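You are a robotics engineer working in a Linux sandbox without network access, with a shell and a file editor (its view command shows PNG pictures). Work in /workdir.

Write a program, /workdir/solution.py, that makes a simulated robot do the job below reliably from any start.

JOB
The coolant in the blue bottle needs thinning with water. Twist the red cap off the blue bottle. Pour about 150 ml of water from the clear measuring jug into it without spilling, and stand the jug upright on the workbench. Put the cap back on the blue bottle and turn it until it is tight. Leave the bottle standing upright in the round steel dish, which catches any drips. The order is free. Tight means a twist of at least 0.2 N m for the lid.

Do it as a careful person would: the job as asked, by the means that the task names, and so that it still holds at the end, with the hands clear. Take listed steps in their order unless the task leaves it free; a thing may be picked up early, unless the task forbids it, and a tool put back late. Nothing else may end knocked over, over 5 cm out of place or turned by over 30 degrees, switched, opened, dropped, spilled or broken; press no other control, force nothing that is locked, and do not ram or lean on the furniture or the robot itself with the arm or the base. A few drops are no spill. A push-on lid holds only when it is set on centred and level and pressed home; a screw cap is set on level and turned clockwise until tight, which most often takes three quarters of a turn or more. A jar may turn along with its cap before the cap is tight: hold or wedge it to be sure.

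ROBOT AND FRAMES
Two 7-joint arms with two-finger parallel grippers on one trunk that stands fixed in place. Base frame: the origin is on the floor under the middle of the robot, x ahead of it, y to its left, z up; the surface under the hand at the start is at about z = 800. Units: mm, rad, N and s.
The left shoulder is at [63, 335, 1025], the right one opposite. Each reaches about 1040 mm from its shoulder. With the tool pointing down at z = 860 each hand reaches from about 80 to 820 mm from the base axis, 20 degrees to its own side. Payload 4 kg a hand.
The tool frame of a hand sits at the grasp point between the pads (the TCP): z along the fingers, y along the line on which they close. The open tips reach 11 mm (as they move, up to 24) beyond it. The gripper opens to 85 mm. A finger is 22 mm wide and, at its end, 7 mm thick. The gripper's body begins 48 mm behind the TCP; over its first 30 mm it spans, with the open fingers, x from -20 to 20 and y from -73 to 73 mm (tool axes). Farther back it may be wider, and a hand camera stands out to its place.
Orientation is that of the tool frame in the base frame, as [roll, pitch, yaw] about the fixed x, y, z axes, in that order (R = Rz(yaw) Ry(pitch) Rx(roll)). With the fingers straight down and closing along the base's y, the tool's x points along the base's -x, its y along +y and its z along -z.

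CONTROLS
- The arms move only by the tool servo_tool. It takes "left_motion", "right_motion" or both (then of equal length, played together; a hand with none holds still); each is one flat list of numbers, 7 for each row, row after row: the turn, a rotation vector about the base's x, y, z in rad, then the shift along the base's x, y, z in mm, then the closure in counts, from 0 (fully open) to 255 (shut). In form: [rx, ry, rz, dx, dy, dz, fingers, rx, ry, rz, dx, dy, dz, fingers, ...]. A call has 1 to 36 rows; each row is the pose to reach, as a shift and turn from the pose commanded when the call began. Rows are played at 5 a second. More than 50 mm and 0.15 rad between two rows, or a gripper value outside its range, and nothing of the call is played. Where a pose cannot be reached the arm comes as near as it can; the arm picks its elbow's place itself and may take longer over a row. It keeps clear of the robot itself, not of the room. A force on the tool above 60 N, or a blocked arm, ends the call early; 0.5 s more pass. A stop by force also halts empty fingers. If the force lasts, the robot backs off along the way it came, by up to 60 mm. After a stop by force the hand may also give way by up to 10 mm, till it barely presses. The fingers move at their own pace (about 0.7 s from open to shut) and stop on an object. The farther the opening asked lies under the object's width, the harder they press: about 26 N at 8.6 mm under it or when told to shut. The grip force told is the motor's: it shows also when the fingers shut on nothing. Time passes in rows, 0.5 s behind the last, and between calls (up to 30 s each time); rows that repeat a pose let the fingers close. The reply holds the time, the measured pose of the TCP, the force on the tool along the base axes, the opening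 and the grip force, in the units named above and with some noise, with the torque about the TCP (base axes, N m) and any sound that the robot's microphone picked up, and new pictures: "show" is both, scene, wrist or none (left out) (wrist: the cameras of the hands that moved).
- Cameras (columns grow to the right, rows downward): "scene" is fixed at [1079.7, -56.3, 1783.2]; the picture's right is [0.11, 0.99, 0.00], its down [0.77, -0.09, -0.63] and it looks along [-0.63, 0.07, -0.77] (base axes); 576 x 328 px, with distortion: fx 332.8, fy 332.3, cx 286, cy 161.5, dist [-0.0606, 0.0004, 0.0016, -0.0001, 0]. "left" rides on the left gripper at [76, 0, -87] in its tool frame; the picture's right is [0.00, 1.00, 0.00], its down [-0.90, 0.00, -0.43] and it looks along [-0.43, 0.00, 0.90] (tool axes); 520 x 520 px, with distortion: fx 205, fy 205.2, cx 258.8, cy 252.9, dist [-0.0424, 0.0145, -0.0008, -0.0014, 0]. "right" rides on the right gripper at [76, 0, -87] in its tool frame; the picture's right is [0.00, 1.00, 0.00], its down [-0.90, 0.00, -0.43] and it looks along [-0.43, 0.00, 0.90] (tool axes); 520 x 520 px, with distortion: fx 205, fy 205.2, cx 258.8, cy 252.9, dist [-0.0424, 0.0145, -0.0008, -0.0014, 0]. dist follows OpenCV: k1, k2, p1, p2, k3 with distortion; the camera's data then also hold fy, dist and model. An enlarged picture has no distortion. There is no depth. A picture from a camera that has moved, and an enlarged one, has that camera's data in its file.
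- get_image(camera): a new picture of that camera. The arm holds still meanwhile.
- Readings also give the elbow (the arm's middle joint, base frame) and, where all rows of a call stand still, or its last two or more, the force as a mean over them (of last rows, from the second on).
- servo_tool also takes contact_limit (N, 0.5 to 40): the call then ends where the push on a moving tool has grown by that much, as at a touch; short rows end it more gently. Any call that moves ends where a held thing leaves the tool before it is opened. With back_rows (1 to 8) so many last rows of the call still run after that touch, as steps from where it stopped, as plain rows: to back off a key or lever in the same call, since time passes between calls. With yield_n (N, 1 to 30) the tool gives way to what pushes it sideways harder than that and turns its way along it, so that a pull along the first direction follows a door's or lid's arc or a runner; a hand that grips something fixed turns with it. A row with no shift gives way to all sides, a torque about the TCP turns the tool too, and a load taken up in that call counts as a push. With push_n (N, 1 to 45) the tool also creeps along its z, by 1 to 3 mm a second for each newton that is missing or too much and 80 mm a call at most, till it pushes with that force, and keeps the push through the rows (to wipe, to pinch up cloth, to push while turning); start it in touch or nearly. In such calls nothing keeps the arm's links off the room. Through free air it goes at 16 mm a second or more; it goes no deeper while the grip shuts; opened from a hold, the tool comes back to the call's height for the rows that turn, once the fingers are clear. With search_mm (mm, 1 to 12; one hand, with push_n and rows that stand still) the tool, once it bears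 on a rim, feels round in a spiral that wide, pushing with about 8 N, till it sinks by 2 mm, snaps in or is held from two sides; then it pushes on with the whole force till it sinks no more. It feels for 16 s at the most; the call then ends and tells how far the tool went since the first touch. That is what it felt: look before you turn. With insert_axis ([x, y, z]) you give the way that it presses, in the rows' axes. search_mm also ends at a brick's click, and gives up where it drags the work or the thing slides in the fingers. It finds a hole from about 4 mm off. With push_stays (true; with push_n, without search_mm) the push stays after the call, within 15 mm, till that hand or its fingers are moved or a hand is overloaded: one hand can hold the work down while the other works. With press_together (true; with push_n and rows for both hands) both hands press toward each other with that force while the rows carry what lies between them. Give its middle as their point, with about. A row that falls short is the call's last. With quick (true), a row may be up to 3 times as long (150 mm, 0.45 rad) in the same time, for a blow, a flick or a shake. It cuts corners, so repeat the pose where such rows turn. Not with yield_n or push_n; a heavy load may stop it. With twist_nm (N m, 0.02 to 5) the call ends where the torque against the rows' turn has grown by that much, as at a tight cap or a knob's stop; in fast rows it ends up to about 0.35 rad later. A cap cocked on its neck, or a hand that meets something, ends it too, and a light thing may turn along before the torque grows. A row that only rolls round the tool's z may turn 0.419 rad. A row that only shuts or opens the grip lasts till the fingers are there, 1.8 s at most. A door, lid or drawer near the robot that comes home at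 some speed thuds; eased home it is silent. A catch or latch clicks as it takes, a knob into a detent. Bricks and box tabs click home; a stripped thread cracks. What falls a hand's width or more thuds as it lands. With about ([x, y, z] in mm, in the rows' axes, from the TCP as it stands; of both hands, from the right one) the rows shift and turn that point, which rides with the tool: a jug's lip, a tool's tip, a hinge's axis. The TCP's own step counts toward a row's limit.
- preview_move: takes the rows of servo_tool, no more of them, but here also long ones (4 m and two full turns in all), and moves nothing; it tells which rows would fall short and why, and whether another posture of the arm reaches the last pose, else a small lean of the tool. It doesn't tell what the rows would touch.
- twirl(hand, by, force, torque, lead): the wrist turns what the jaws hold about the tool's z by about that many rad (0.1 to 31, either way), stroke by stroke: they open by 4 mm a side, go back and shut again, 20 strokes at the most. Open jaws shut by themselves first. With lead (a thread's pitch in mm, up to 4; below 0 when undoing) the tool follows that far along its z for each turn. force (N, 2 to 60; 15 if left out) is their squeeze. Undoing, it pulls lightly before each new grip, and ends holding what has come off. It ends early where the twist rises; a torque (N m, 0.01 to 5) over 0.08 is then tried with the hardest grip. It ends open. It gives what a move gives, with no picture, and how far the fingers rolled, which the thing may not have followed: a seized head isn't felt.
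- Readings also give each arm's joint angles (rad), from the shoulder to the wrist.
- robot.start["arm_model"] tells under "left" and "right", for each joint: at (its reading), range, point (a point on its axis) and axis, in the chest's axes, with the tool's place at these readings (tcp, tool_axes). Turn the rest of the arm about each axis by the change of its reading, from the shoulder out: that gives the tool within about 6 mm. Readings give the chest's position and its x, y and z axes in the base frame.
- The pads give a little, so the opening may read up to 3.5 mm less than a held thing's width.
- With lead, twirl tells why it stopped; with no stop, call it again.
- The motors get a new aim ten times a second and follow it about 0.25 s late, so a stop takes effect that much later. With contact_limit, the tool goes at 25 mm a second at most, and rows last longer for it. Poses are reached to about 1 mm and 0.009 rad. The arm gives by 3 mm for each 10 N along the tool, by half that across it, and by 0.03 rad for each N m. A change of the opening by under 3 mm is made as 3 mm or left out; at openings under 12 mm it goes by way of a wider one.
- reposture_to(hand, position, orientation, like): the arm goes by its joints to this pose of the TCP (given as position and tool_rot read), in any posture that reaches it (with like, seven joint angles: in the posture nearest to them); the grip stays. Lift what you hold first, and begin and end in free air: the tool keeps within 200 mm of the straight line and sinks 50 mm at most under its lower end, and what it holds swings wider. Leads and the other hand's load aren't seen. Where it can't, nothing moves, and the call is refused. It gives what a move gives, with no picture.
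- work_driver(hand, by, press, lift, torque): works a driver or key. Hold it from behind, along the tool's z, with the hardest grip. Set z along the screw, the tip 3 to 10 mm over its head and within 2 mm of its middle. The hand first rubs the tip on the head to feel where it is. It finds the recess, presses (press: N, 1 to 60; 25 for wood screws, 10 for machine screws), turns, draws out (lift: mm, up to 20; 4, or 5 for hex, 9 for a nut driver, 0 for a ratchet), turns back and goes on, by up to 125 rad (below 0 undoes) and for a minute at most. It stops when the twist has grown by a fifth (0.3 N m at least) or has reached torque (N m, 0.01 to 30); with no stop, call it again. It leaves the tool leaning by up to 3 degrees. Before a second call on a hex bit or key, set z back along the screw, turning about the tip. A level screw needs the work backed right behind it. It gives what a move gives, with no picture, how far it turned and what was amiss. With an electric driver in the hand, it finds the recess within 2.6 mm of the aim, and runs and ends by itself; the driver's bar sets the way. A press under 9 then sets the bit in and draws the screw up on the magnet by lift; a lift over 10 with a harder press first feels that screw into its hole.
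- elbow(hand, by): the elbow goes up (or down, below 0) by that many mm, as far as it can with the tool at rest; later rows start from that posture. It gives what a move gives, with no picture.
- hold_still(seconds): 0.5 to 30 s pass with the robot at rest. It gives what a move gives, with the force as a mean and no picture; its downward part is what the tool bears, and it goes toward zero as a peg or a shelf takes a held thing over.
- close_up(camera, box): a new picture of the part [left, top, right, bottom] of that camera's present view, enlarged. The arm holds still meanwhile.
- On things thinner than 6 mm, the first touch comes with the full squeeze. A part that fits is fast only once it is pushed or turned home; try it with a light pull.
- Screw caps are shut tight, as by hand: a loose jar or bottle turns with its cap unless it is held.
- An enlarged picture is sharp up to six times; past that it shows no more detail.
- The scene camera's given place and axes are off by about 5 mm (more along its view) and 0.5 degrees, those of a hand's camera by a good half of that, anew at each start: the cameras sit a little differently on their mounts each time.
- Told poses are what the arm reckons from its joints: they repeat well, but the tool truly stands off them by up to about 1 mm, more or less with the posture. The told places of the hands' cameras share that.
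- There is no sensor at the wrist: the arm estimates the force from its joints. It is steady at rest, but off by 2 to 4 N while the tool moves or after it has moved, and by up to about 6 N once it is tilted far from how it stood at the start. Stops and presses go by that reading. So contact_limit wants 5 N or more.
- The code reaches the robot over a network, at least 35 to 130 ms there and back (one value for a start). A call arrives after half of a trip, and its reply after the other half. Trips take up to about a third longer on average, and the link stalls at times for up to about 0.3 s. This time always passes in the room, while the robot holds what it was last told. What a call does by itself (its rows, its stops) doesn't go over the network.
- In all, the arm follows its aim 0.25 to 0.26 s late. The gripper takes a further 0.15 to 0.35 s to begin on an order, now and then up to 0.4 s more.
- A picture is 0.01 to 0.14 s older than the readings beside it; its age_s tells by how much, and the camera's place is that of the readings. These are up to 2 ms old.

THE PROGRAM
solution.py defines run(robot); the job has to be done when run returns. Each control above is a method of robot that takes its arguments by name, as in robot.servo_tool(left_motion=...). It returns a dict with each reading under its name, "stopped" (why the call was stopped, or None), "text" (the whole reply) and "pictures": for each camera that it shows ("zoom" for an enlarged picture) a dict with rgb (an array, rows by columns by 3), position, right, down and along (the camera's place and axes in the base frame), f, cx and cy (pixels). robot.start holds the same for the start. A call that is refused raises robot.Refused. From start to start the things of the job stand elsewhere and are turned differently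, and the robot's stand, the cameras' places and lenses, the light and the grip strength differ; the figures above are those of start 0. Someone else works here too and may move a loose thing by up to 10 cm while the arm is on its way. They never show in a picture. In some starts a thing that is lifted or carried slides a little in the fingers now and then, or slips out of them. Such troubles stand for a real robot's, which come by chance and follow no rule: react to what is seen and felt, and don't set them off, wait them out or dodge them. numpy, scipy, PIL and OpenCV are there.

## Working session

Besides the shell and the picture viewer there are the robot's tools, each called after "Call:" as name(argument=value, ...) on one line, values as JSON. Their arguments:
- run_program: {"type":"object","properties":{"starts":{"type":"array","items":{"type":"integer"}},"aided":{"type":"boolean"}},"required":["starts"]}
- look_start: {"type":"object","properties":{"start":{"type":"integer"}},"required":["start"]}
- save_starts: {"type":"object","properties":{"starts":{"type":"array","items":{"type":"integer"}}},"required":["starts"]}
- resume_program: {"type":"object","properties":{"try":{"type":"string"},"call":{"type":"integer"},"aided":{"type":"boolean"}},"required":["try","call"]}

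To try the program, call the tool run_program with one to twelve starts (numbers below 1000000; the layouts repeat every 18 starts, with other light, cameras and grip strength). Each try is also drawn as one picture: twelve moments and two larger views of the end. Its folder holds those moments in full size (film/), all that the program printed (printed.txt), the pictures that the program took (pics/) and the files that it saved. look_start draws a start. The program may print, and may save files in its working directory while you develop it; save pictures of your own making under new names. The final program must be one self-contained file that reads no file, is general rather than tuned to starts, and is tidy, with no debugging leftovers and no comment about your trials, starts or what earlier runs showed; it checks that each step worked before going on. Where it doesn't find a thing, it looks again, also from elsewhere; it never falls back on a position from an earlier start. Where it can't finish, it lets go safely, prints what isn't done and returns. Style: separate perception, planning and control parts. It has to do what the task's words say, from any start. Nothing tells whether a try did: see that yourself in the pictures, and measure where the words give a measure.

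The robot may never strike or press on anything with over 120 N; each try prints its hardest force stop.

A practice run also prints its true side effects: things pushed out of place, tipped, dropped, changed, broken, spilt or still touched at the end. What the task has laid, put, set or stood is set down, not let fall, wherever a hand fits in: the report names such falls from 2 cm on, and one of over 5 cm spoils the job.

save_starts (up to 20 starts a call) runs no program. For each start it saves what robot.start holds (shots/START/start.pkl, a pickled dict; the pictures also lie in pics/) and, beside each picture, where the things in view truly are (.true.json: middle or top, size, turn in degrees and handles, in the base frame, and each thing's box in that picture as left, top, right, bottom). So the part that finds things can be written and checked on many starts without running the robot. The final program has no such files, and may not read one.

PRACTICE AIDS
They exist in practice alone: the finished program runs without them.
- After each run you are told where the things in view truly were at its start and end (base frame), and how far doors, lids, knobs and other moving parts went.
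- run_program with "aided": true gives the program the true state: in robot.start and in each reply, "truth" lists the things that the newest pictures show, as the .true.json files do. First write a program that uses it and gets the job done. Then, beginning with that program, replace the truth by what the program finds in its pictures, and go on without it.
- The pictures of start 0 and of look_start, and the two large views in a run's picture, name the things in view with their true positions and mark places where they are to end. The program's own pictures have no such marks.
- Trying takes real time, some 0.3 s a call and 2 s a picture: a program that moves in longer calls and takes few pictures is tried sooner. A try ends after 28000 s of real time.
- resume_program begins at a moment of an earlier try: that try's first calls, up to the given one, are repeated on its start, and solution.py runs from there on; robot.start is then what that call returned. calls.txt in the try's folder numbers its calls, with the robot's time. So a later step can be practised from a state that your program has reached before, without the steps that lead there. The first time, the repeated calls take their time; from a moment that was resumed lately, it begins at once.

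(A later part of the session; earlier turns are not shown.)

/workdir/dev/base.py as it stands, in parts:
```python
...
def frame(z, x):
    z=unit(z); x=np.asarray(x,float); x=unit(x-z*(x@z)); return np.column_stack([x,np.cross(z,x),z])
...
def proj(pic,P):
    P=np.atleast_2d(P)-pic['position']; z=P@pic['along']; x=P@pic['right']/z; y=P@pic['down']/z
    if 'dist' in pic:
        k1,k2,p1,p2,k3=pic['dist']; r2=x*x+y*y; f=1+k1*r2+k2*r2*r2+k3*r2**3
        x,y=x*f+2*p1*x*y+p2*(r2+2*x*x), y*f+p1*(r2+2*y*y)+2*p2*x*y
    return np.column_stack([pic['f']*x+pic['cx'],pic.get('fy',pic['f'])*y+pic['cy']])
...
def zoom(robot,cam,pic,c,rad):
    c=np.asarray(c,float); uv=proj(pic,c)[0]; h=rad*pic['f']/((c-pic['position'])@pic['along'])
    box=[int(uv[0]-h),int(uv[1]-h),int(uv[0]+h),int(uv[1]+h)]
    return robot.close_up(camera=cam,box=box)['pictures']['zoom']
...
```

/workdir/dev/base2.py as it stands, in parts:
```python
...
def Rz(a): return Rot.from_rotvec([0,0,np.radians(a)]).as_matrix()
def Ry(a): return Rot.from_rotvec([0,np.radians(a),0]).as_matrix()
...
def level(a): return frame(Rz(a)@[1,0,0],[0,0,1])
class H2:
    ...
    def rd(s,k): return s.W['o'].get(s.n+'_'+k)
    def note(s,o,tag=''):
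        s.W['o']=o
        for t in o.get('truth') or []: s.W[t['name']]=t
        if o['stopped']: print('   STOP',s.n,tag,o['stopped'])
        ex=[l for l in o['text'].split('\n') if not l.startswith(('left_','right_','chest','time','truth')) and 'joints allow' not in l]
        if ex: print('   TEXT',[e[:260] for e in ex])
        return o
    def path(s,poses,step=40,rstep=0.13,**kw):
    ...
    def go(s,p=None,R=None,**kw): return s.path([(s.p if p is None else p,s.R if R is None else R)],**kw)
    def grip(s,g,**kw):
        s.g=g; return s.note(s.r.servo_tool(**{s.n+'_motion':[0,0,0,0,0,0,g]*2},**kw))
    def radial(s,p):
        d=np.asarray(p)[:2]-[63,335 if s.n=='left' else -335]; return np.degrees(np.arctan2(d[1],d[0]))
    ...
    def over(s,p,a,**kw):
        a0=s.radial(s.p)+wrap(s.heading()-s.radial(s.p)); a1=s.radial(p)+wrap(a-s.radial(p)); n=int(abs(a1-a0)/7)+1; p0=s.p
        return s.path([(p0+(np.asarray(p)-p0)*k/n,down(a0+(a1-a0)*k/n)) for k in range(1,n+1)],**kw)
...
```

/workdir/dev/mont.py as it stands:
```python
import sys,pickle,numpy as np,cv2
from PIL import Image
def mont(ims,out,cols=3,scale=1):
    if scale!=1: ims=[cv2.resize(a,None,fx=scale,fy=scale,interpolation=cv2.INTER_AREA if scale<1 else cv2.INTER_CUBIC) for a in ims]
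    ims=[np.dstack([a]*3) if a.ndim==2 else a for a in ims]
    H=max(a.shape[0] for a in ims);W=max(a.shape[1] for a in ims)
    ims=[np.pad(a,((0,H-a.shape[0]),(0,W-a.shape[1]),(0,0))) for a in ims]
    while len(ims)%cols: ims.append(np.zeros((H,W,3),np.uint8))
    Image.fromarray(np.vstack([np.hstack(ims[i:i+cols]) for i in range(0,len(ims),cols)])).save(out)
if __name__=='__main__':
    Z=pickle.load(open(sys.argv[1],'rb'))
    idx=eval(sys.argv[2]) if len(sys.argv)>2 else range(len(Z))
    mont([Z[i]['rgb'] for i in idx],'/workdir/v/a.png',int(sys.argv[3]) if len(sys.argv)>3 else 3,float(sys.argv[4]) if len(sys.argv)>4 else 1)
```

View /workdir/v/a.png

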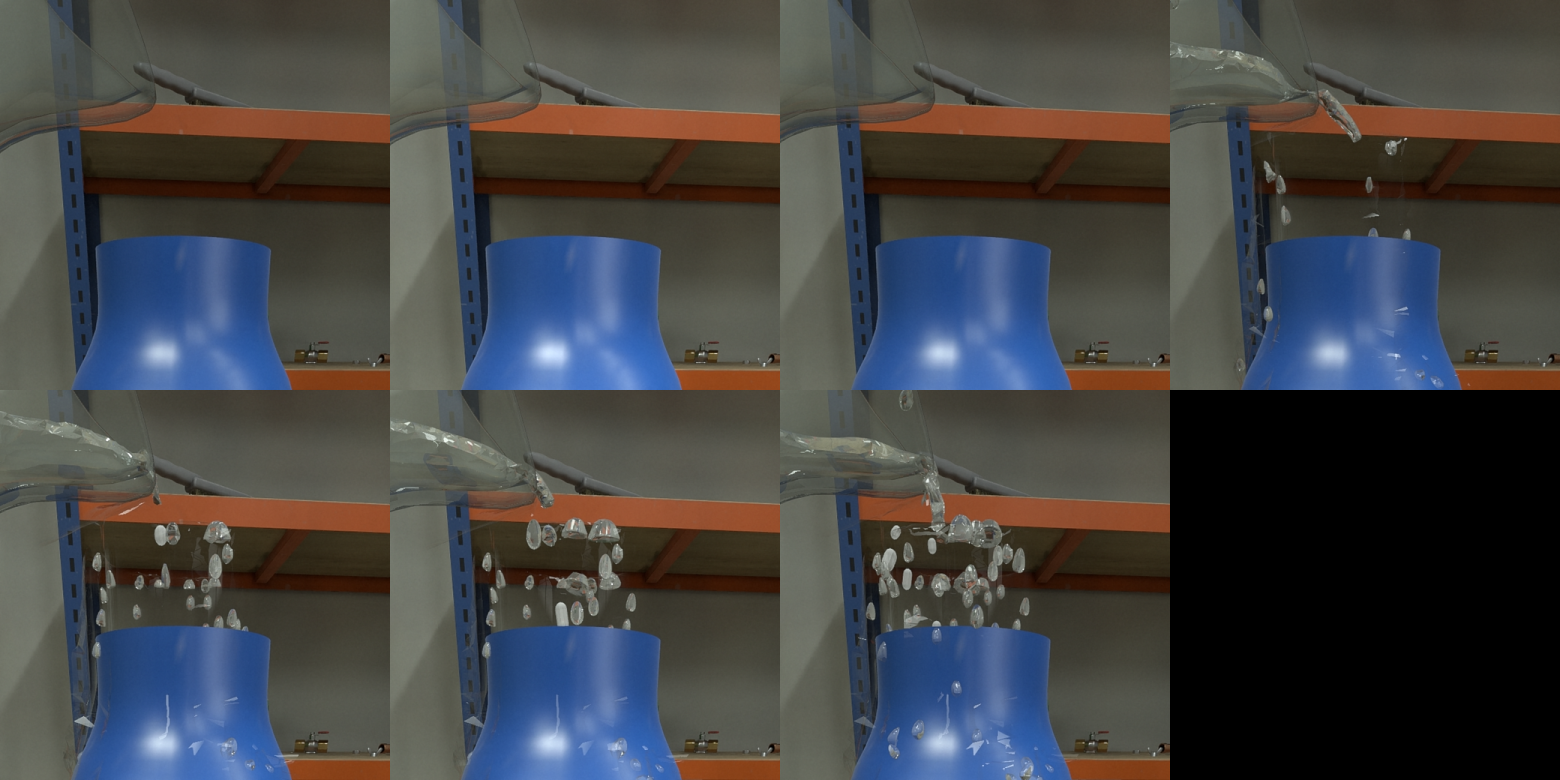

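```bash
cd /workdir; cat > dev/t8.py <<'EOF'
exec(open('dev/base.py').read())
import cv2,sys
sys.path.insert(0,'dev'); from mont import mont
Z=pickle.load(open(sys.argv[1],'rb')); ims=[]
for i in eval(sys.argv[2]):
    z=Z[i]; s=1.5
    im=cv2.resize(np.clip(z['rgb']*1.4,0,255).astype(np.uint8),None,fx=s,fy=s,interpolation=cv2.INTER_CUBIC)
    a=np.linspace(0,6.283,40)
    for h,c in ((1022,(255,255,0)),(1035,(0,255,0))):
        for u,v in proj(z,np.c_[558+17*np.cos(a),9+17*np.sin(a),a*0+h]): cv2.circle(im,(int((u+.5)*s),int((v+.5)*s)),1,c,-1)
    ims.append(im[:620])
mont(ims,'v/a.png',2)
EOF
python3 dev/t8.py runs/010_start24/zooms.pkl "[3,4,5,6]"
```

```text
(no output)
```

View /workdir/v/a.png

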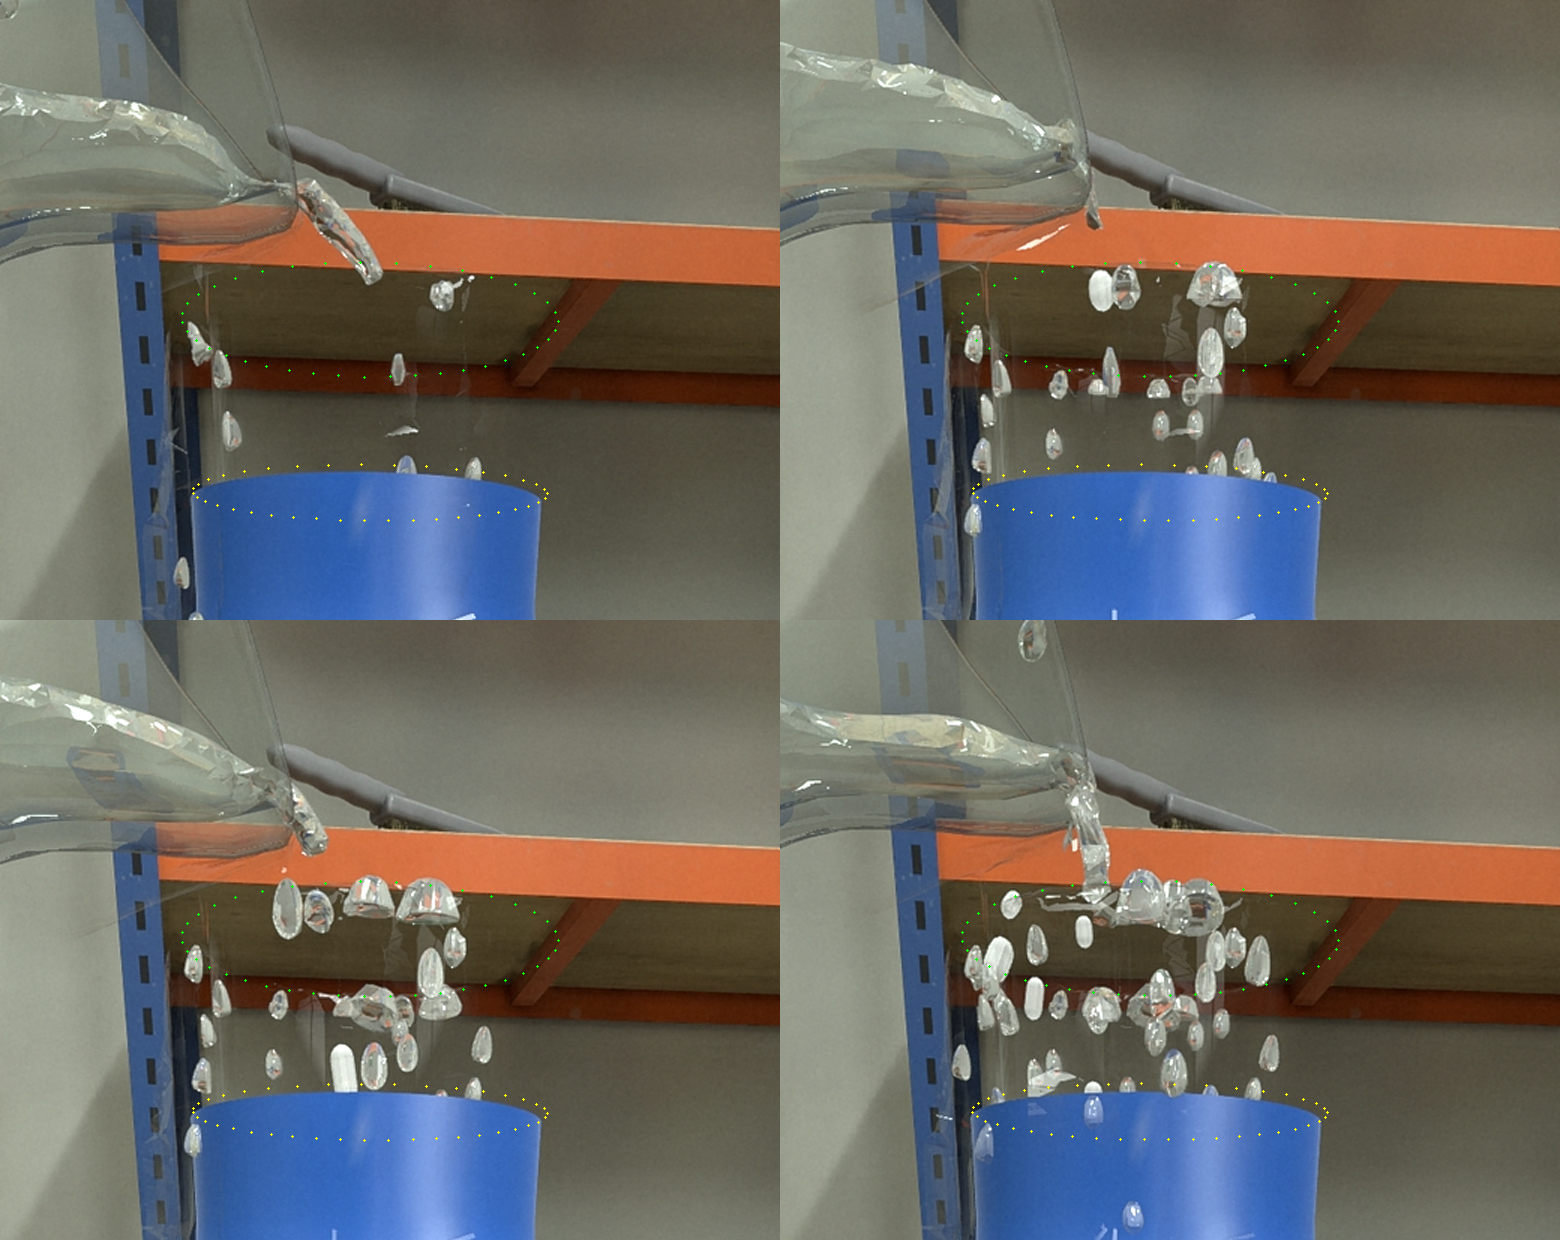

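```bash
cd /workdir; cat > dev/exp4.py <<'EOF'
def run(robot):
    s=robot.start; W={'o':s}
    R=H2(robot,'right',W); L=H2(robot,'left',W)
    def weigh(t=2):
        o=R.note(robot.hold_still(seconds=t)); return np.array(o['left_mean force']+o['right_mean force'])
    R.go(R.p+[0,0,20])
    np.set_printoptions(precision=2,suppress=True,linewidth=150)
    for d,n in [(0,10),(0.1,10),(0.3,10),(0.6,10),(1.5,10),(5,10),(2,1),(10,1)]:
        ws=[weigh()]; qs=[L.q]
        for k in range(6):
            sg=(-1)**k; rows=[]
            for i in range(1,n+1): rows+=[0,0,0,0,0,sg*d*i,255]
            R.note(robot.servo_tool(right_motion=rows)); ws.append(weigh()); qs.append(L.q)
        D=np.diff(ws,axis=0)
        print(d,n,'left rms',D[:,:3].std().round(2),'right',D[:,3:].std().round(2),'Lz',np.array(ws)[:,2],'dq',np.abs(np.diff(qs,axis=0)).max().round(3))
EOF
cat dev/base.py dev/kin.py dev/base2.py dev/exp4.py > solution.py
```

```text
(no output)
```

Call:
resume_program(try="runs/008_start24", call=30, aided=true)

```text
start 24: the program ran to its end; ended at 332 s after 105 calls; force stops 0; side effects: motor oil is still touched; motor oil/cap is still touched; picture: runs/011_start24/film.png
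truly, at the start (base frame, mm): coolant bottle middle [494.0, -90.0, 911.0], turned 3.0 degrees; measuring jug middle [482.0, -302.0, 872.0], turned 60.0 degrees; workbench top [833.0, 326.0, 800.0], turned -90.0 degrees; steel parts dish middle [775.0, -120.0, 821.0], turned -90.0 degrees; lid middle [494.0, -90.0, 1015.0], turned 3.0 degrees
truly, at the end (base frame, mm): coolant bottle middle [556.0, 9.0, 912.0], turned 85.0 degrees; measuring jug middle [482.0, -302.0, 872.0], turned 60.0 degrees; workbench top [833.0, 326.0, 800.0], turned -90.0 degrees; steel parts dish middle [775.0, -120.0, 821.0], turned -90.0 degrees; lid middle [555.0, 9.0, 1069.0], turned 56.0 degrees; extension bar middle [702.0, 100.0, 807.0], turned 2.0 degrees; new pump inlet nut middle [811.0, 93.0, 937.0], turned to -0.0 degrees (shut 0.0, open 360.0); socket middle [819.0, 222.0, 813.0], turned -55.0 degrees; new pump middle [900.0, 100.0, 876.0], turned 110.0 degrees; spanner middle [725.0, 330.0, 804.0], turned -86.0 degrees; socket middle [815.0, 258.0, 813.0], turned -75.0 degrees; socket middle [819.0, 294.0, 813.0], turned -95.0 degrees; pliers middle [723.0, -312.0, 808.0], turned -82.0 degrees; socket middle [815.0, 330.0, 813.0], turned -115.0 degrees
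truly, parts that move: new pump inlet nut turns from 0 (shut) to 360 (open) degrees: -0 at the start, -0 to -0 on the way, -0 at the end
0 10 left rms 0.03 right 0.02 Lz [-2.49 -2.53 -2.54 -2.57 -2.55 -2.58 -2.59] dq 0.0
0.1 10 left rms 0.02 right 0.42 Lz [-2.61 -2.61 -2.61 -2.59 -2.61 -2.63 -2.63] dq 0.002
0.3 10 left rms 0.03 right 0.73 Lz [-2.66 -2.68 -2.7  -2.72 -2.77 -2.81 -2.78] dq 0.0
0.6 10 left rms 0.03 right 0.95 Lz [-2.8  -2.81 -2.78 -2.8  -2.8  -2.75 -2.74] dq 0.0
1.5 10 left rms 0.03 right 1.22 Lz [-2.75 -2.78 -2.81 -2.79 -2.79 -2.79 -2.78] dq 0.0
5 10 left rms 0.03 right 1.28 Lz [-2.78 -2.8  -2.81 -2.85 -2.91 -2.95 -3.01] dq 0.0
2 1 left rms 0.02 right 0.63 Lz [-3.02 -3.08 -3.08 -3.1  -3.08 -3.09 -3.1 ] dq 0.0
10 1 left rms 0.02 right 1.24 Lz [-3.08 -3.08 -3.08 -3.09 -3.12 -3.11 -3.07] dq 0.0
```

```bash
cd /workdir; cat > dev/exp5.py <<'EOF'
def run(robot):
    s=robot.start; W={'o':s}
    for t in s['truth']: W[t['name']]=t
    R=H2(robot,'right',W); L=H2(robot,'left',W)
    pics=[]
    B=np.array([556,9.]); G=np.array([-77,0,122.]); RG=frame([0,0,-1],[0,-1,0]); LIP=np.array([72.5,0,144.5])
    def pose(lip,yaw,th):
        RJ=Rz(yaw)@Ry(th); return np.asarray(lip)+RJ@(G-LIP),RJ@RG
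    def weigh(t=2):
        o=R.note(robot.hold_still(seconds=t)); return o['left_mean force'],o['left_position'],o['left_joint angles'][:4]
    print(weigh())
    for th in (46,47,48,49,50):
        R.go(*pose([559,9,1060],180,th)); print(th,weigh())
    for z in (1050,1046,1044,1042,1040,1038,1036):
        R.go(*pose([559,9,z],180,50)); print(z,weigh(),R.p)
    for z in (1044,1044.5):
        R.go(*pose([559,9,z],180,50)); print(z,weigh(),R.p)
    pic=robot.get_image(camera='left')['pictures']['left']
    for a,b in ((50,55),(55,58),(58,61),(61,64)):
        o=R.path([pose([559,9,1044],180,t) for t in np.linspace(a,b,8)[1:]]); print(b,o['left_contact_force'])
        pics.append(zoom(robot,'left',pic,np.r_[B,1030],35))
    for k in range(8):
        print(weigh(1)[0],end='')
    R.path([pose([559,9,1044],180,t) for t in np.arange(60,45,-3)]); print(weigh(3))
    pickle.dump(pics,open('zooms.pkl','wb'))
EOF
cat dev/base.py dev/kin.py dev/base2.py dev/exp5.py > solution.py
```

```text
(no output)
```

Call:
resume_program(try="runs/009_start24", call=50, aided=true)

```text
start 24: the program ran to its end; ended at 201 s after 48 calls; force stops 0; side effects: water jug tipped; water jug is still touched; motor oil is still touched; picture: runs/012_start24/film.png
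truly, at the start (base frame, mm): coolant bottle middle [494.0, -90.0, 911.0], turned 3.0 degrees; measuring jug middle [482.0, -302.0, 872.0], turned 60.0 degrees; workbench top [833.0, 326.0, 800.0], turned -90.0 degrees; steel parts dish middle [775.0, -120.0, 821.0], turned -90.0 degrees; lid middle [494.0, -90.0, 1015.0], turned 3.0 degrees
truly, at the end (base frame, mm): coolant bottle middle [556.0, 9.0, 919.0], turned 84.0 degrees; measuring jug middle [673.0, 8.0, 1061.0], turned 0.0 degrees; workbench top [833.0, 326.0, 800.0], turned -90.0 degrees; steel parts dish middle [775.0, -120.0, 821.0], turned -90.0 degrees; extension bar middle [702.0, 100.0, 807.0], turned 2.0 degrees; lid middle [640.0, -130.0, 811.0], turned -19.0 degrees; new pump inlet nut middle [811.0, 93.0, 937.0], turned to -0.0 degrees (shut 0.0, open 360.0); socket middle [819.0, 222.0, 813.0], turned -55.0 degrees; new pump middle [900.0, 100.0, 876.0], turned 110.0 degrees; spanner middle [725.0, 330.0, 804.0], turned -86.0 degrees; socket middle [815.0, 258.0, 813.0], turned -75.0 degrees; socket middle [819.0, 294.0, 813.0], turned -95.0 degrees; pliers middle [723.0, -312.0, 808.0], turned -82.0 degrees; socket middle [815.0, 330.0, 813.0], turned -115.0 degrees
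truly, parts that move: new pump inlet nut turns from 0 (shut) to 360 (open) degrees: -0 at the start, -0 to -0 on the way, -0 at the end
([0.27, 1.58, -5.93], [559.1, 42.2, 929.9], [-0.609, 1.543, -1.185, 1.511])
46 ([0.54, 1.69, -5.55], [559.1, 42.2, 929.9], [-0.609, 1.543, -1.185, 1.511])
47 ([0.57, 1.68, -5.53], [559.1, 42.2, 929.9], [-0.609, 1.543, -1.185, 1.511])
48 ([0.31, 1.59, -6.01], [559.1, 42.2, 929.9], [-0.609, 1.543, -1.185, 1.511])
49 ([0.62, 1.8, -5.71], [559.1, 42.2, 929.9], [-0.609, 1.543, -1.185, 1.511])
50 ([0.99, 1.94, -5.67], [559.1, 42.2, 929.9], [-0.609, 1.543, -1.185, 1.511])
1050 ([1.02, 1.95, -5.69], [559.1, 42.2, 929.9], [-0.609, 1.543, -1.185, 1.511]) [ 672.4    8.6 1150.5]
1046 ([0.98, 2.04, -6.01], [559.1, 42.2, 929.9], [-0.609, 1.543, -1.185, 1.511]) [ 671.9    9.7 1145.9]
1044 ([0.98, 2.03, -6.02], [559.1, 42.2, 929.9], [-0.609, 1.543, -1.185, 1.511]) [ 671.7    9.3 1144.5]
1042 ([1.0, 2.03, -6.06], [559.1, 42.2, 929.9], [-0.609, 1.543, -1.185, 1.511]) [ 672.7    8.4 1142. ]
1040 ([0.98, 1.85, -6.09], [559.1, 42.2, 929.9], [-0.609, 1.543, -1.185, 1.511]) [ 672.6    9.5 1140.1]
1038 ([0.42, 1.73, -6.74], [558.9, 42.0, 929.6], [-0.609, 1.548, -1.187, 1.508]) [ 672.3    9.  1138.1]
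1036 ([-1.64, 1.78, -10.2], [558.3, 42.2, 928.9], [-0.609, 1.548, -1.185, 1.508]) [ 672.3    8.4 1136.6]
1044 ([1.12, -0.25, -6.65], [559.0, 42.2, 929.6], [-0.609, 1.55, -1.187, 1.508]) [ 672.3    9.3 1143.4]
1044.5 ([1.1, -0.28, -6.68], [559.0, 42.2, 929.6], [-0.609, 1.55, -1.187, 1.508]) [ 672.2    8.8 1144.8]
55 [1.0, -0.7, -7.1]
58 [-0.7, 0.8, -6.7]
61 [0.2, 1.3, -7.3]
64 [0.2, 1.3, -6.6]
[0.31, 1.14, -6.93][0.31, 1.12, -7.15][0.32, 1.14, -7.28][0.33, 1.14, -7.35][0.33, 1.13, -7.4][0.32, 1.12, -7.42][0.34, 1.13, -7.42][0.33, 1.13, -7.42]([0.25, -0.31, -7.58], [559.2, 42.4, 929.5], [-0.609, 1.548, -1.187, 1.508])
```

```bash
cd /workdir; head -c 1000 runs/012_start24/printed.txt; python3 dev/mont.py runs/012_start24/zooms.pkl "range(len(Z))" 4 0.75
```

```text
([0.27, 1.58, -5.93], [559.1, 42.2, 929.9], [-0.609, 1.543, -1.185, 1.511])
46 ([0.54, 1.69, -5.55], [559.1, 42.2, 929.9], [-0.609, 1.543, -1.185, 1.511])
47 ([0.57, 1.68, -5.53], [559.1, 42.2, 929.9], [-0.609, 1.543, -1.185, 1.511])
48 ([0.31, 1.59, -6.01], [559.1, 42.2, 929.9], [-0.609, 1.543, -1.185, 1.511])
49 ([0.62, 1.8, -5.71], [559.1, 42.2, 929.9], [-0.609, 1.543, -1.185, 1.511])
50 ([0.99, 1.94, -5.67], [559.1, 42.2, 929.9], [-0.609, 1.543, -1.185, 1.511])
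1050 ([1.02, 1.95, -5.69], [559.1, 42.2, 929.9], [-0.609, 1.543, -1.185, 1.511]) [ 672.4    8.6 1150.5]
1046 ([0.98, 2.04, -6.01], [559.1, 42.2, 929.9], [-0.609, 1.543, -1.185, 1.511]) [ 671.9    9.7 1145.9]
1044 ([0.98, 2.03, -6.02], [559.1, 42.2, 929.9], [-0.609, 1.543, -1.185, 1.511]) [ 671.7    9.3 1144.5]
1042 ([1.0, 2.03, -6.06], [559.1, 42.2, 929.9], [-0.609, 1.543, -1.185, 1.511]) [ 672.7    8.4 1142. ]
1040 ([0.98, 1.85, -6.09], [559.1, 42.2, 929.9], [-0.609, 1.543, -1.185, 1.511]) [ 672.6    9.5 1140.1]
1038 ([0.42
```

View /workdir/v/a.png

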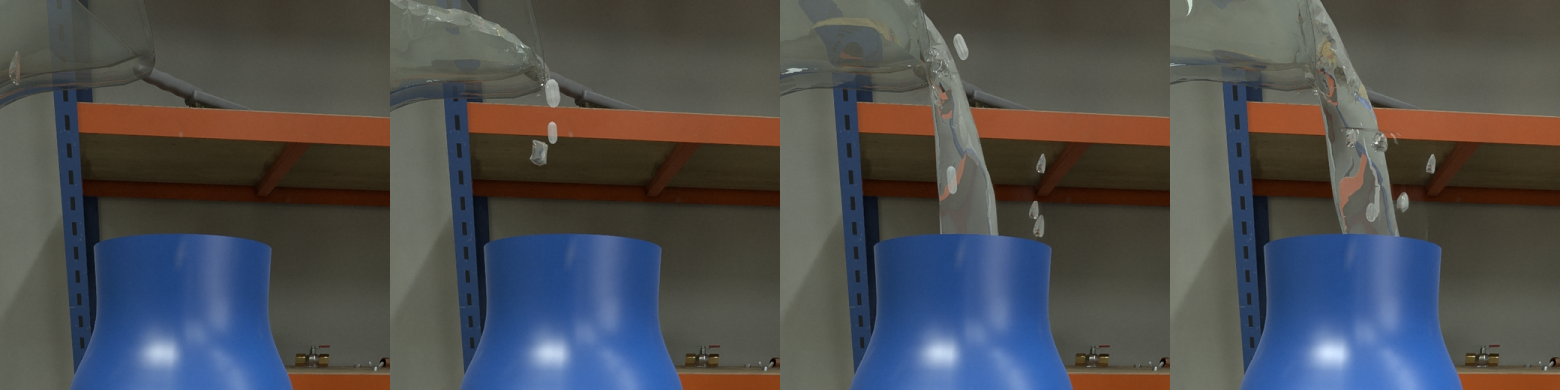

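```bash
cd /workdir; tail -1 runs/012_start24/calls.txt; cat > dev/exp6.py <<'EOF'
def run(robot):
    s=robot.start; W={'o':s}
    R=H2(robot,'right',W); L=H2(robot,'left',W)
    pics=[]
    def show(tag,names=('coolant bottle','lid')):
        o=R.note(robot.servo_tool(right_motion=[0,0,0,0,0,0,R.g],show='scene'))
        print(tag,'t',o['time'],'L',L.p,L.rd('contact_force'),'R',R.p,R.rd('opening'),R.rd('contact_force'),R.rd('torque'))
        for n in names: print('     ',n,[v for k,v in W[n].items() if k in('centre','yaw','tilt','foot_top_z')])
    B=np.array([556,9.]); G=np.array([-77,0,122.]); RG=frame([0,0,-1],[0,-1,0]); LIP=np.array([72.5,0,144.5])
    def pose(lip,yaw,th):
        RJ=Rz(yaw)@Ry(th); return np.asarray(lip)+RJ@(G-LIP),RJ@RG
    print(robot.preview_move(right_motion=[0,0,0,400,0,0,255]))
    R.go(*pose([580,9,1065],180,45)); R.go(*pose([580,-190,1065],180,45))
    L.go(L.p-[0,0,10],step=3,contact_limit=6)
    o=np.array([475,-314,800.]); lip0=o+Rz(240)@LIP
    R.path([pose(np.array([580,-190,1065])*(1-k)+(lip0+[0,0,110])*k,180+60*k,45*(1-k)) for k in np.linspace(0.1,1,10)],step=20)
    R.go(*pose(lip0+[0,0,15],240,0)); R.go(*pose(lip0-[0,0,8],240,0),step=3,contact_limit=6); show('jug down',['measuring jug'])
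    R.grip(50); R.go(R.p+[0,0,170],show='wrist')
    pic=W['o']['pictures']['right']; pics.append(pic); pics.append(zoom(robot,'right',pic,o+[0,0,100],110))
    C=np.array([640,-130.]); R.over([*C,1100],R.radial(C)+90); R.go([*C,900],show='wrist'); pics.append(W['o']['pictures']['right'])
    R.go([*C,824.5],step=15,contact_limit=8); R.grip(255); R.go([*C,1062]); R.over([*B,1062],R.radial(B)+100); show('cap above')
    R.go([*B,1020],step=3,contact_limit=6); show('cap on')
    o=R.note(robot.twirl(hand='right',by=14,force=20,lead=3,torque=0.5)); show('twirled')
    R.g=0; R.go(R.p+[0,0,100]); show('away')
    D=np.array([775,-120.]); R.over([600,-330,1150],0,show='wrist'); pic=W['o']['pictures']['right']; pics.append(pic); pics.append(zoom(robot,'right',pic,[*D,830],100))
    A=-50; g=lambda b,a,z: (np.r_[b,z]-Rz(a)@[32,0,0],level(a))
    L.go(L.p+[0,0,62],step=10); L.go(*g(D,A,984),step=20); print(L.q,L.rd('elbow')); L.go(*g(D,A,915),step=4,contact_limit=6); show('in dish')
    L.grip(0); L.go(L.p-L.R[:,2]*90,show='wrist'); pic=W['o']['pictures']['left']; pics.append(pic); pics.append(zoom(robot,'left',pic,[*D,830],100)); L.go(L.p+[0,0,150]); show('end')
    pickle.dump(pics,open('zooms.pkl','wb'))
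EOF
cat dev/base.py dev/kin.py dev/base2.py dev/exp6.py > solution.py
```

```text
98 201.2 s hold_still
```

Call:
resume_program(try="runs/012_start24", call=98, aided=true)

```text
start 24: the program ran to its end; ended at 287 s after 35 calls; force stops 0; side effects: none; picture: runs/013_start24/film.png
truly, at the start (base frame, mm): coolant bottle middle [494.0, -90.0, 911.0], turned 3.0 degrees; measuring jug middle [482.0, -302.0, 872.0], turned 60.0 degrees; workbench top [833.0, 326.0, 800.0], turned -90.0 degrees; steel parts dish middle [775.0, -120.0, 821.0], turned -90.0 degrees; lid middle [494.0, -90.0, 1015.0], turned 3.0 degrees
truly, at the end (base frame, mm): coolant bottle middle [781.0, -110.0, 925.0], turned 144.0 degrees; measuring jug middle [485.0, -300.0, 872.0], turned 60.0 degrees; workbench top [833.0, 326.0, 800.0], turned -90.0 degrees; steel parts dish middle [775.0, -120.0, 821.0], turned -91.0 degrees; lid middle [781.0, -110.0, 1029.0], turned 103.0 degrees; new pump inlet nut middle [811.0, 93.0, 937.0], turned to -0.0 degrees (shut 0.0, open 360.0); new pump middle [900.0, 100.0, 876.0], turned 110.0 degrees; pliers middle [723.0, -312.0, 808.0], turned -82.0 degrees; extension bar middle [702.0, 100.0, 807.0], turned 2.0 degrees; funnel middle [1020.0, -130.0, 862.0], turned -60.0 degrees; socket middle [819.0, 222.0, 813.0], turned -55.0 degrees
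truly, parts that move: new pump inlet nut turns from 0 (shut) to 360 (open) degrees: -0 at the start, -0 to -0 on the way, -0 at the end; new pump soap barb slides from 0 (shut) to 0 (open) mm: 0 at the start, 0 to 0 on the way, 0 at the end
    lid [[556.0, 10.0, 1016.0], 43.0, 0, [1005.0, 1027.0]]
[-0.195  1.916 -1.902  1.518 -0.307 -0.44   2.302] [447.9, 421.0, 888.0]
   STOP left  stopped in row 11 (left hand): the arm was blocked (upper arm on something outside); the commanded pose is now the measured one
   TEXT ['the left upper arm leant on something, up to 125 N', 'hardest press of base, trunk or arm so far: 113 N', 'stops so far: 1', 'stopped in row 11 (left hand): the arm was blocked (upper arm on something outside); the commanded pose is now the measured one']
   STOP right  stopped in row 1 (left hand): the arm was blocked (upper arm on something outside); the commanded pose is now the measured one
   TEXT ['the left upper arm leant on something, up to 131 N', 'hardest press of base, trunk or arm so far: 121 N', 'stops so far: 2', 'stopped in row 1 (left hand): the arm was blocked (upper arm on something outside); the commanded pose is now the measured one']
in dish t 282.0 L [ 777.5  -62.3 1014.2] [7.2, 19.1, 33.1] R [ 598.6 -331.6 1150.9] 85.2 [-3.4, -0.6, -1.0] [-0.08, -0.23, -0.04]
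      coolant bottle [[803.0, -84.0, 1008.0], 134.0, 13, [888.0, 1127.0]]
      lid [[1185.0, -155.0, 1015.0], -80.0, 0, [1004.0, 1026.0]]
   STOP left  stopped in row 1 (left hand): the arm was blocked (upper arm on something outside); the commanded pose is now the measured one
   TEXT ['the left upper arm leant on something, up to 86 N', 'hardest press of base, trunk or arm so far: 121 N', 'stops so far: 3', 'stopped in row 1 (left hand): the arm was blocked (upper arm on something outside); the commanded pose is now the measured one']
   STOP left  stopped in row 3 (left hand): the arm was blocked (upper arm on something outside); the commanded pose is now the measured one
   TEXT ['the left upper arm leant on something, up to 32 N', 'hardest press of base, trunk or arm so far: 121 N', 'stops so far: 4', 'stopped in row 3 (left hand): the arm was blocked (upper arm on something outside); the commanded pose is now the measured one']
   TEXT ['the left upper arm leant on something, up to 10 N', 'hardest press of base, trunk or arm so far: 121 N', 'stops so far: 4']
   TEXT ['hardest press of base, trunk or arm so far: 121 N', 'stops so far: 4']
end t 286.7 L [ 749.4  -73.8 1127.3] [-1.5, 0.2, -3.9] R [ 600.9 -331.3 1148.3] 85.2 [1.2, 1.3, 0.4] [-0.29, 0.28, -0.05]
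      coolant bottle [[781.0, -110.0, 925.0], 144.0, 0, [814.0, 1037.0]]
      lid [[781.0, -110.0, 1029.0], 103.0, 0, [1018.0, 1040.0]]
```

```bash
cd /workdir; head -c 2200 runs/013_start24/printed.txt | cut -c1-420; python3 dev/mont.py runs/013_start24/zooms.pkl "range(len(Z))" 4 0.75
```

```text
{'stopped': None, 'text': 'right hand would fall short: row 1 (row 1: joint 4 at its end (1 is at the shoulder); short by 214.0 mm and 0.0 rad; no clear posture reaches the last pose from here)', 'right hand would fall short': 'row 1 (row 1: joint 4 at its end (1 is at the shoulder); short by 214.0 mm and 0.0 rad; no clear posture reaches the last pose from here)', 'truth': [{'name': 'coolant bottle', 'centre': [556.
```

```bash
cd /workdir; ls; ls dev runs; cat runs/013_start24/printed.txt | cut -c1-600 | head -80
```

```text
dev
pics
runs
shots
solution.py
start0
v
dev:
base.py
base2.py
exp1.py
exp2.py
exp3.py
exp4.py
exp5.py
exp6.py
griptest.py
kin.py
mont.py
t1.py
t2.py
t3.py
t4.py
t5.py
t6.py
t7.py
t8.py

runs:
002_start0
003_start4
004_start11
005_start18
005_start19
005_start20
005_start21
005_start22
005_start23
005_start24
005_start25
005_start26
005_start27
005_start28
005_start29
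006_start24
007_start24
008_start24
009_start24
010_start24
011_start24
012_start24
013_start24
{'stopped': None, 'text': 'right hand would fall short: row 1 (row 1: joint 4 at its end (1 is at the shoulder); short by 214.0 mm and 0.0 rad; no clear posture reaches the last pose from here)', 'right hand would fall short': 'row 1 (row 1: joint 4 at its end (1 is at the shoulder); short by 214.0 mm and 0.0 rad; no clear posture reaches the last pose from here)', 'truth': [{'name': 'coolant bottle', 'centre': [556.0, 9.0, 919.0], 'size': [117.0, 58.0, 223.0], 'yaw': 84.0, 'tilt': 0, 'foot_top_z': [807.0, 1030.0]}, {'name': 'measuring jug', 'centre': [673.0, 8.0, 1061.0], 'size': [173.0, 120.
   STOP right  stopped in row 7 (right hand): the force on the tool changed by as much as was asked; the commanded pose now lies on the row's line, as far along as the tool got
   TEXT ["stopped in row 7 (right hand): the force on the tool changed by as much as was asked; the commanded pose now lies on the row's line, as far along as the tool got"]
jug down t 213.5 L [558.9  41.9 922.1] [1.5, -0.1, -4.9] R [ 514.2 -247.2  924.8] 48.8 [2.2, 0.0, -3.6] [0.06, 0.34, 0.0]
      measuring jug [[484.0, -301.0, 873.0], 60.0, 1, [799.0, 947.0]]
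cap above t 230.2 L [558.9  42.1 922.2] [1.1, 0.1, -6.3] R [ 556.     8.9 1061.7] 39.2 [1.9, -1.5, -1.2] [0.12, 0.39, -0.05]
      coolant bottle [[556.0, 9.0, 912.0], 84.0, 0, [800.0, 1023.0]]
      lid [[555.0, 10.0, 1049.0], 6.0, 1, [1038.0, 1060.0]]
   STOP right  stopped in row 11 (right hand): the force on the tool changed by as much as was asked; the commanded pose now lies on the row's line, as far along as the tool got
   TEXT ["stopped in row 11 (right hand): the force on the tool changed by as much as was asked; the commanded pose now lies on the row's line, as far along as the tool got"]
cap on t 233.8 L [559.   42.1 922. ] [2.2, 0.5, -5.7] R [ 556.4    9.  1034.1] 39.2 [1.0, 0.1, -1.1] [-0.07, 0.2, -0.03]
      coolant bottle [[556.0, 9.0, 911.0], 84.0, 0, [800.0, 1023.0]]
      lid [[556.0, 10.0, 1021.0], 6.0, 0, [1010.0, 1032.0]]
   STOP right  the twist at the wrist rose to the torque asked for
   TEXT ['fingers rolled: 5.55', 'strokes: 4', 'stopped: the twist at the wrist rose to the torque asked for']
twirled t 266.1 L [558.9  42.3 922. ] [0.9, 1.5, -6.7] R [ 555.9   10.  1029.1] 39.2 [1.4, 1.0, 1.0] [-0.25, 0.24, 0.06]
      coolant bottle [[556.0, 10.0, 912.0], 83.0, 0, [800.0, 1023.0]]
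      lid [[556.0, 10.0, 1016.0], 43.0, 0, [1005.0, 1027.0]]
away t 268.7 L [559.   42.2 921.9] [0.4, -0.2, -6.2] R [ 554.8   10.1 1128.9] 85.2 [0.7, -0.5, 2.1] [-0.06, 0.12, -0.04]
      coolant bottle [[556.0, 9.0, 912.0], 83.0, 0, [800.0, 1023.0]]
      lid [[556.0, 10.0, 1016.0], 43.0, 0, [1005.0, 1027.0]]
[-0.195  1.916 -1.902  1.518 -0.307 -0.44   2.302] [447.9, 421.0, 888.0]
   STOP left  stopped in row 11 (left hand): the arm was blocked (upper arm on something outside); the commanded pose is now the measured one
   TEXT ['the left upper arm leant on something, up to 125 N', 'hardest press of base, trunk or arm so far: 113 N', 'stops so far: 1', 'stopped in row 11 (left hand): the arm was blocked (upper arm on something outside); the commanded pose is now the measured one']
   STOP right  stopped in row 1 (left hand): the arm was blocked (upper arm on something outside); the commanded pose is now the measured one
   TEXT ['the left upper arm leant on something, up to 131 N', 'hardest press of base, trunk or arm so far: 121 N', 'stops so far: 2', 'stopped in row 1 (left hand): the arm was blocked (upper arm on something outside); the commanded pose is now the measured one']
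in dish t 282.0 L [ 777.5  -62.3 1014.2] [7.2, 19.1, 33.1] R [ 598.6 -331.6 1150.9] 85.2 [-3.4, -0.6, -1.0] [-0.08, -0.23, -0.04]
      coolant bottle [[803.0, -84.0, 1008.0], 134.0, 13, [888.0, 1127.0]]
      lid [[1185.0, -155.0, 1015.0], -80.0, 0, [1004.0, 1026.0]]
   STOP left  stopped in row 1 (left hand): the arm was blocked (upper arm on something outside); the commanded pose is now the measured one
   TEXT ['the left upper arm leant on something, up to 86 N', 'hardest press of base, trunk or arm so far: 121 N', 'stops so far: 3', 'stopped in row 1 (left hand): the arm was blocked (upper arm on something outside); the commanded pose is now the measured one']
   STOP left  stopped in row 3 (left hand): the arm was blocked (upper arm on something outside); the commanded pose is now the measured one
   TEXT ['the left upper arm leant on something, up to 32 N', 'hardest press of base, trunk or arm so far: 121 N', 'stops so far: 4', 'stopped in row 3 (left hand): the arm was blocked (upper arm on something outside); the commanded pose is now the measured one']
   TEXT ['the left upper arm leant on something, up to 10 N', 'hardest press of base, trunk or arm so far: 121 N', 'stops so far: 4']
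   TEXT ['hardest press of base, trunk or arm so far: 121 N', 'stops so far: 4']
end t 286.7 L [ 749.4  -73.8 1127.3] [-1.5, 0.2, -3.9] R [ 600.9 -331.3 1148.3] 85.2 [1.2, 1.3, 0.4] [-0.29, 0.28, -0.05]
      coolant bottle [[781.0, -110.0, 925.0], 144.0, 0, [814.0, 1037.0]]
      lid [[781.0, -110.0, 1029.0], 103.0, 0, [1018.0, 1040.0]]
```

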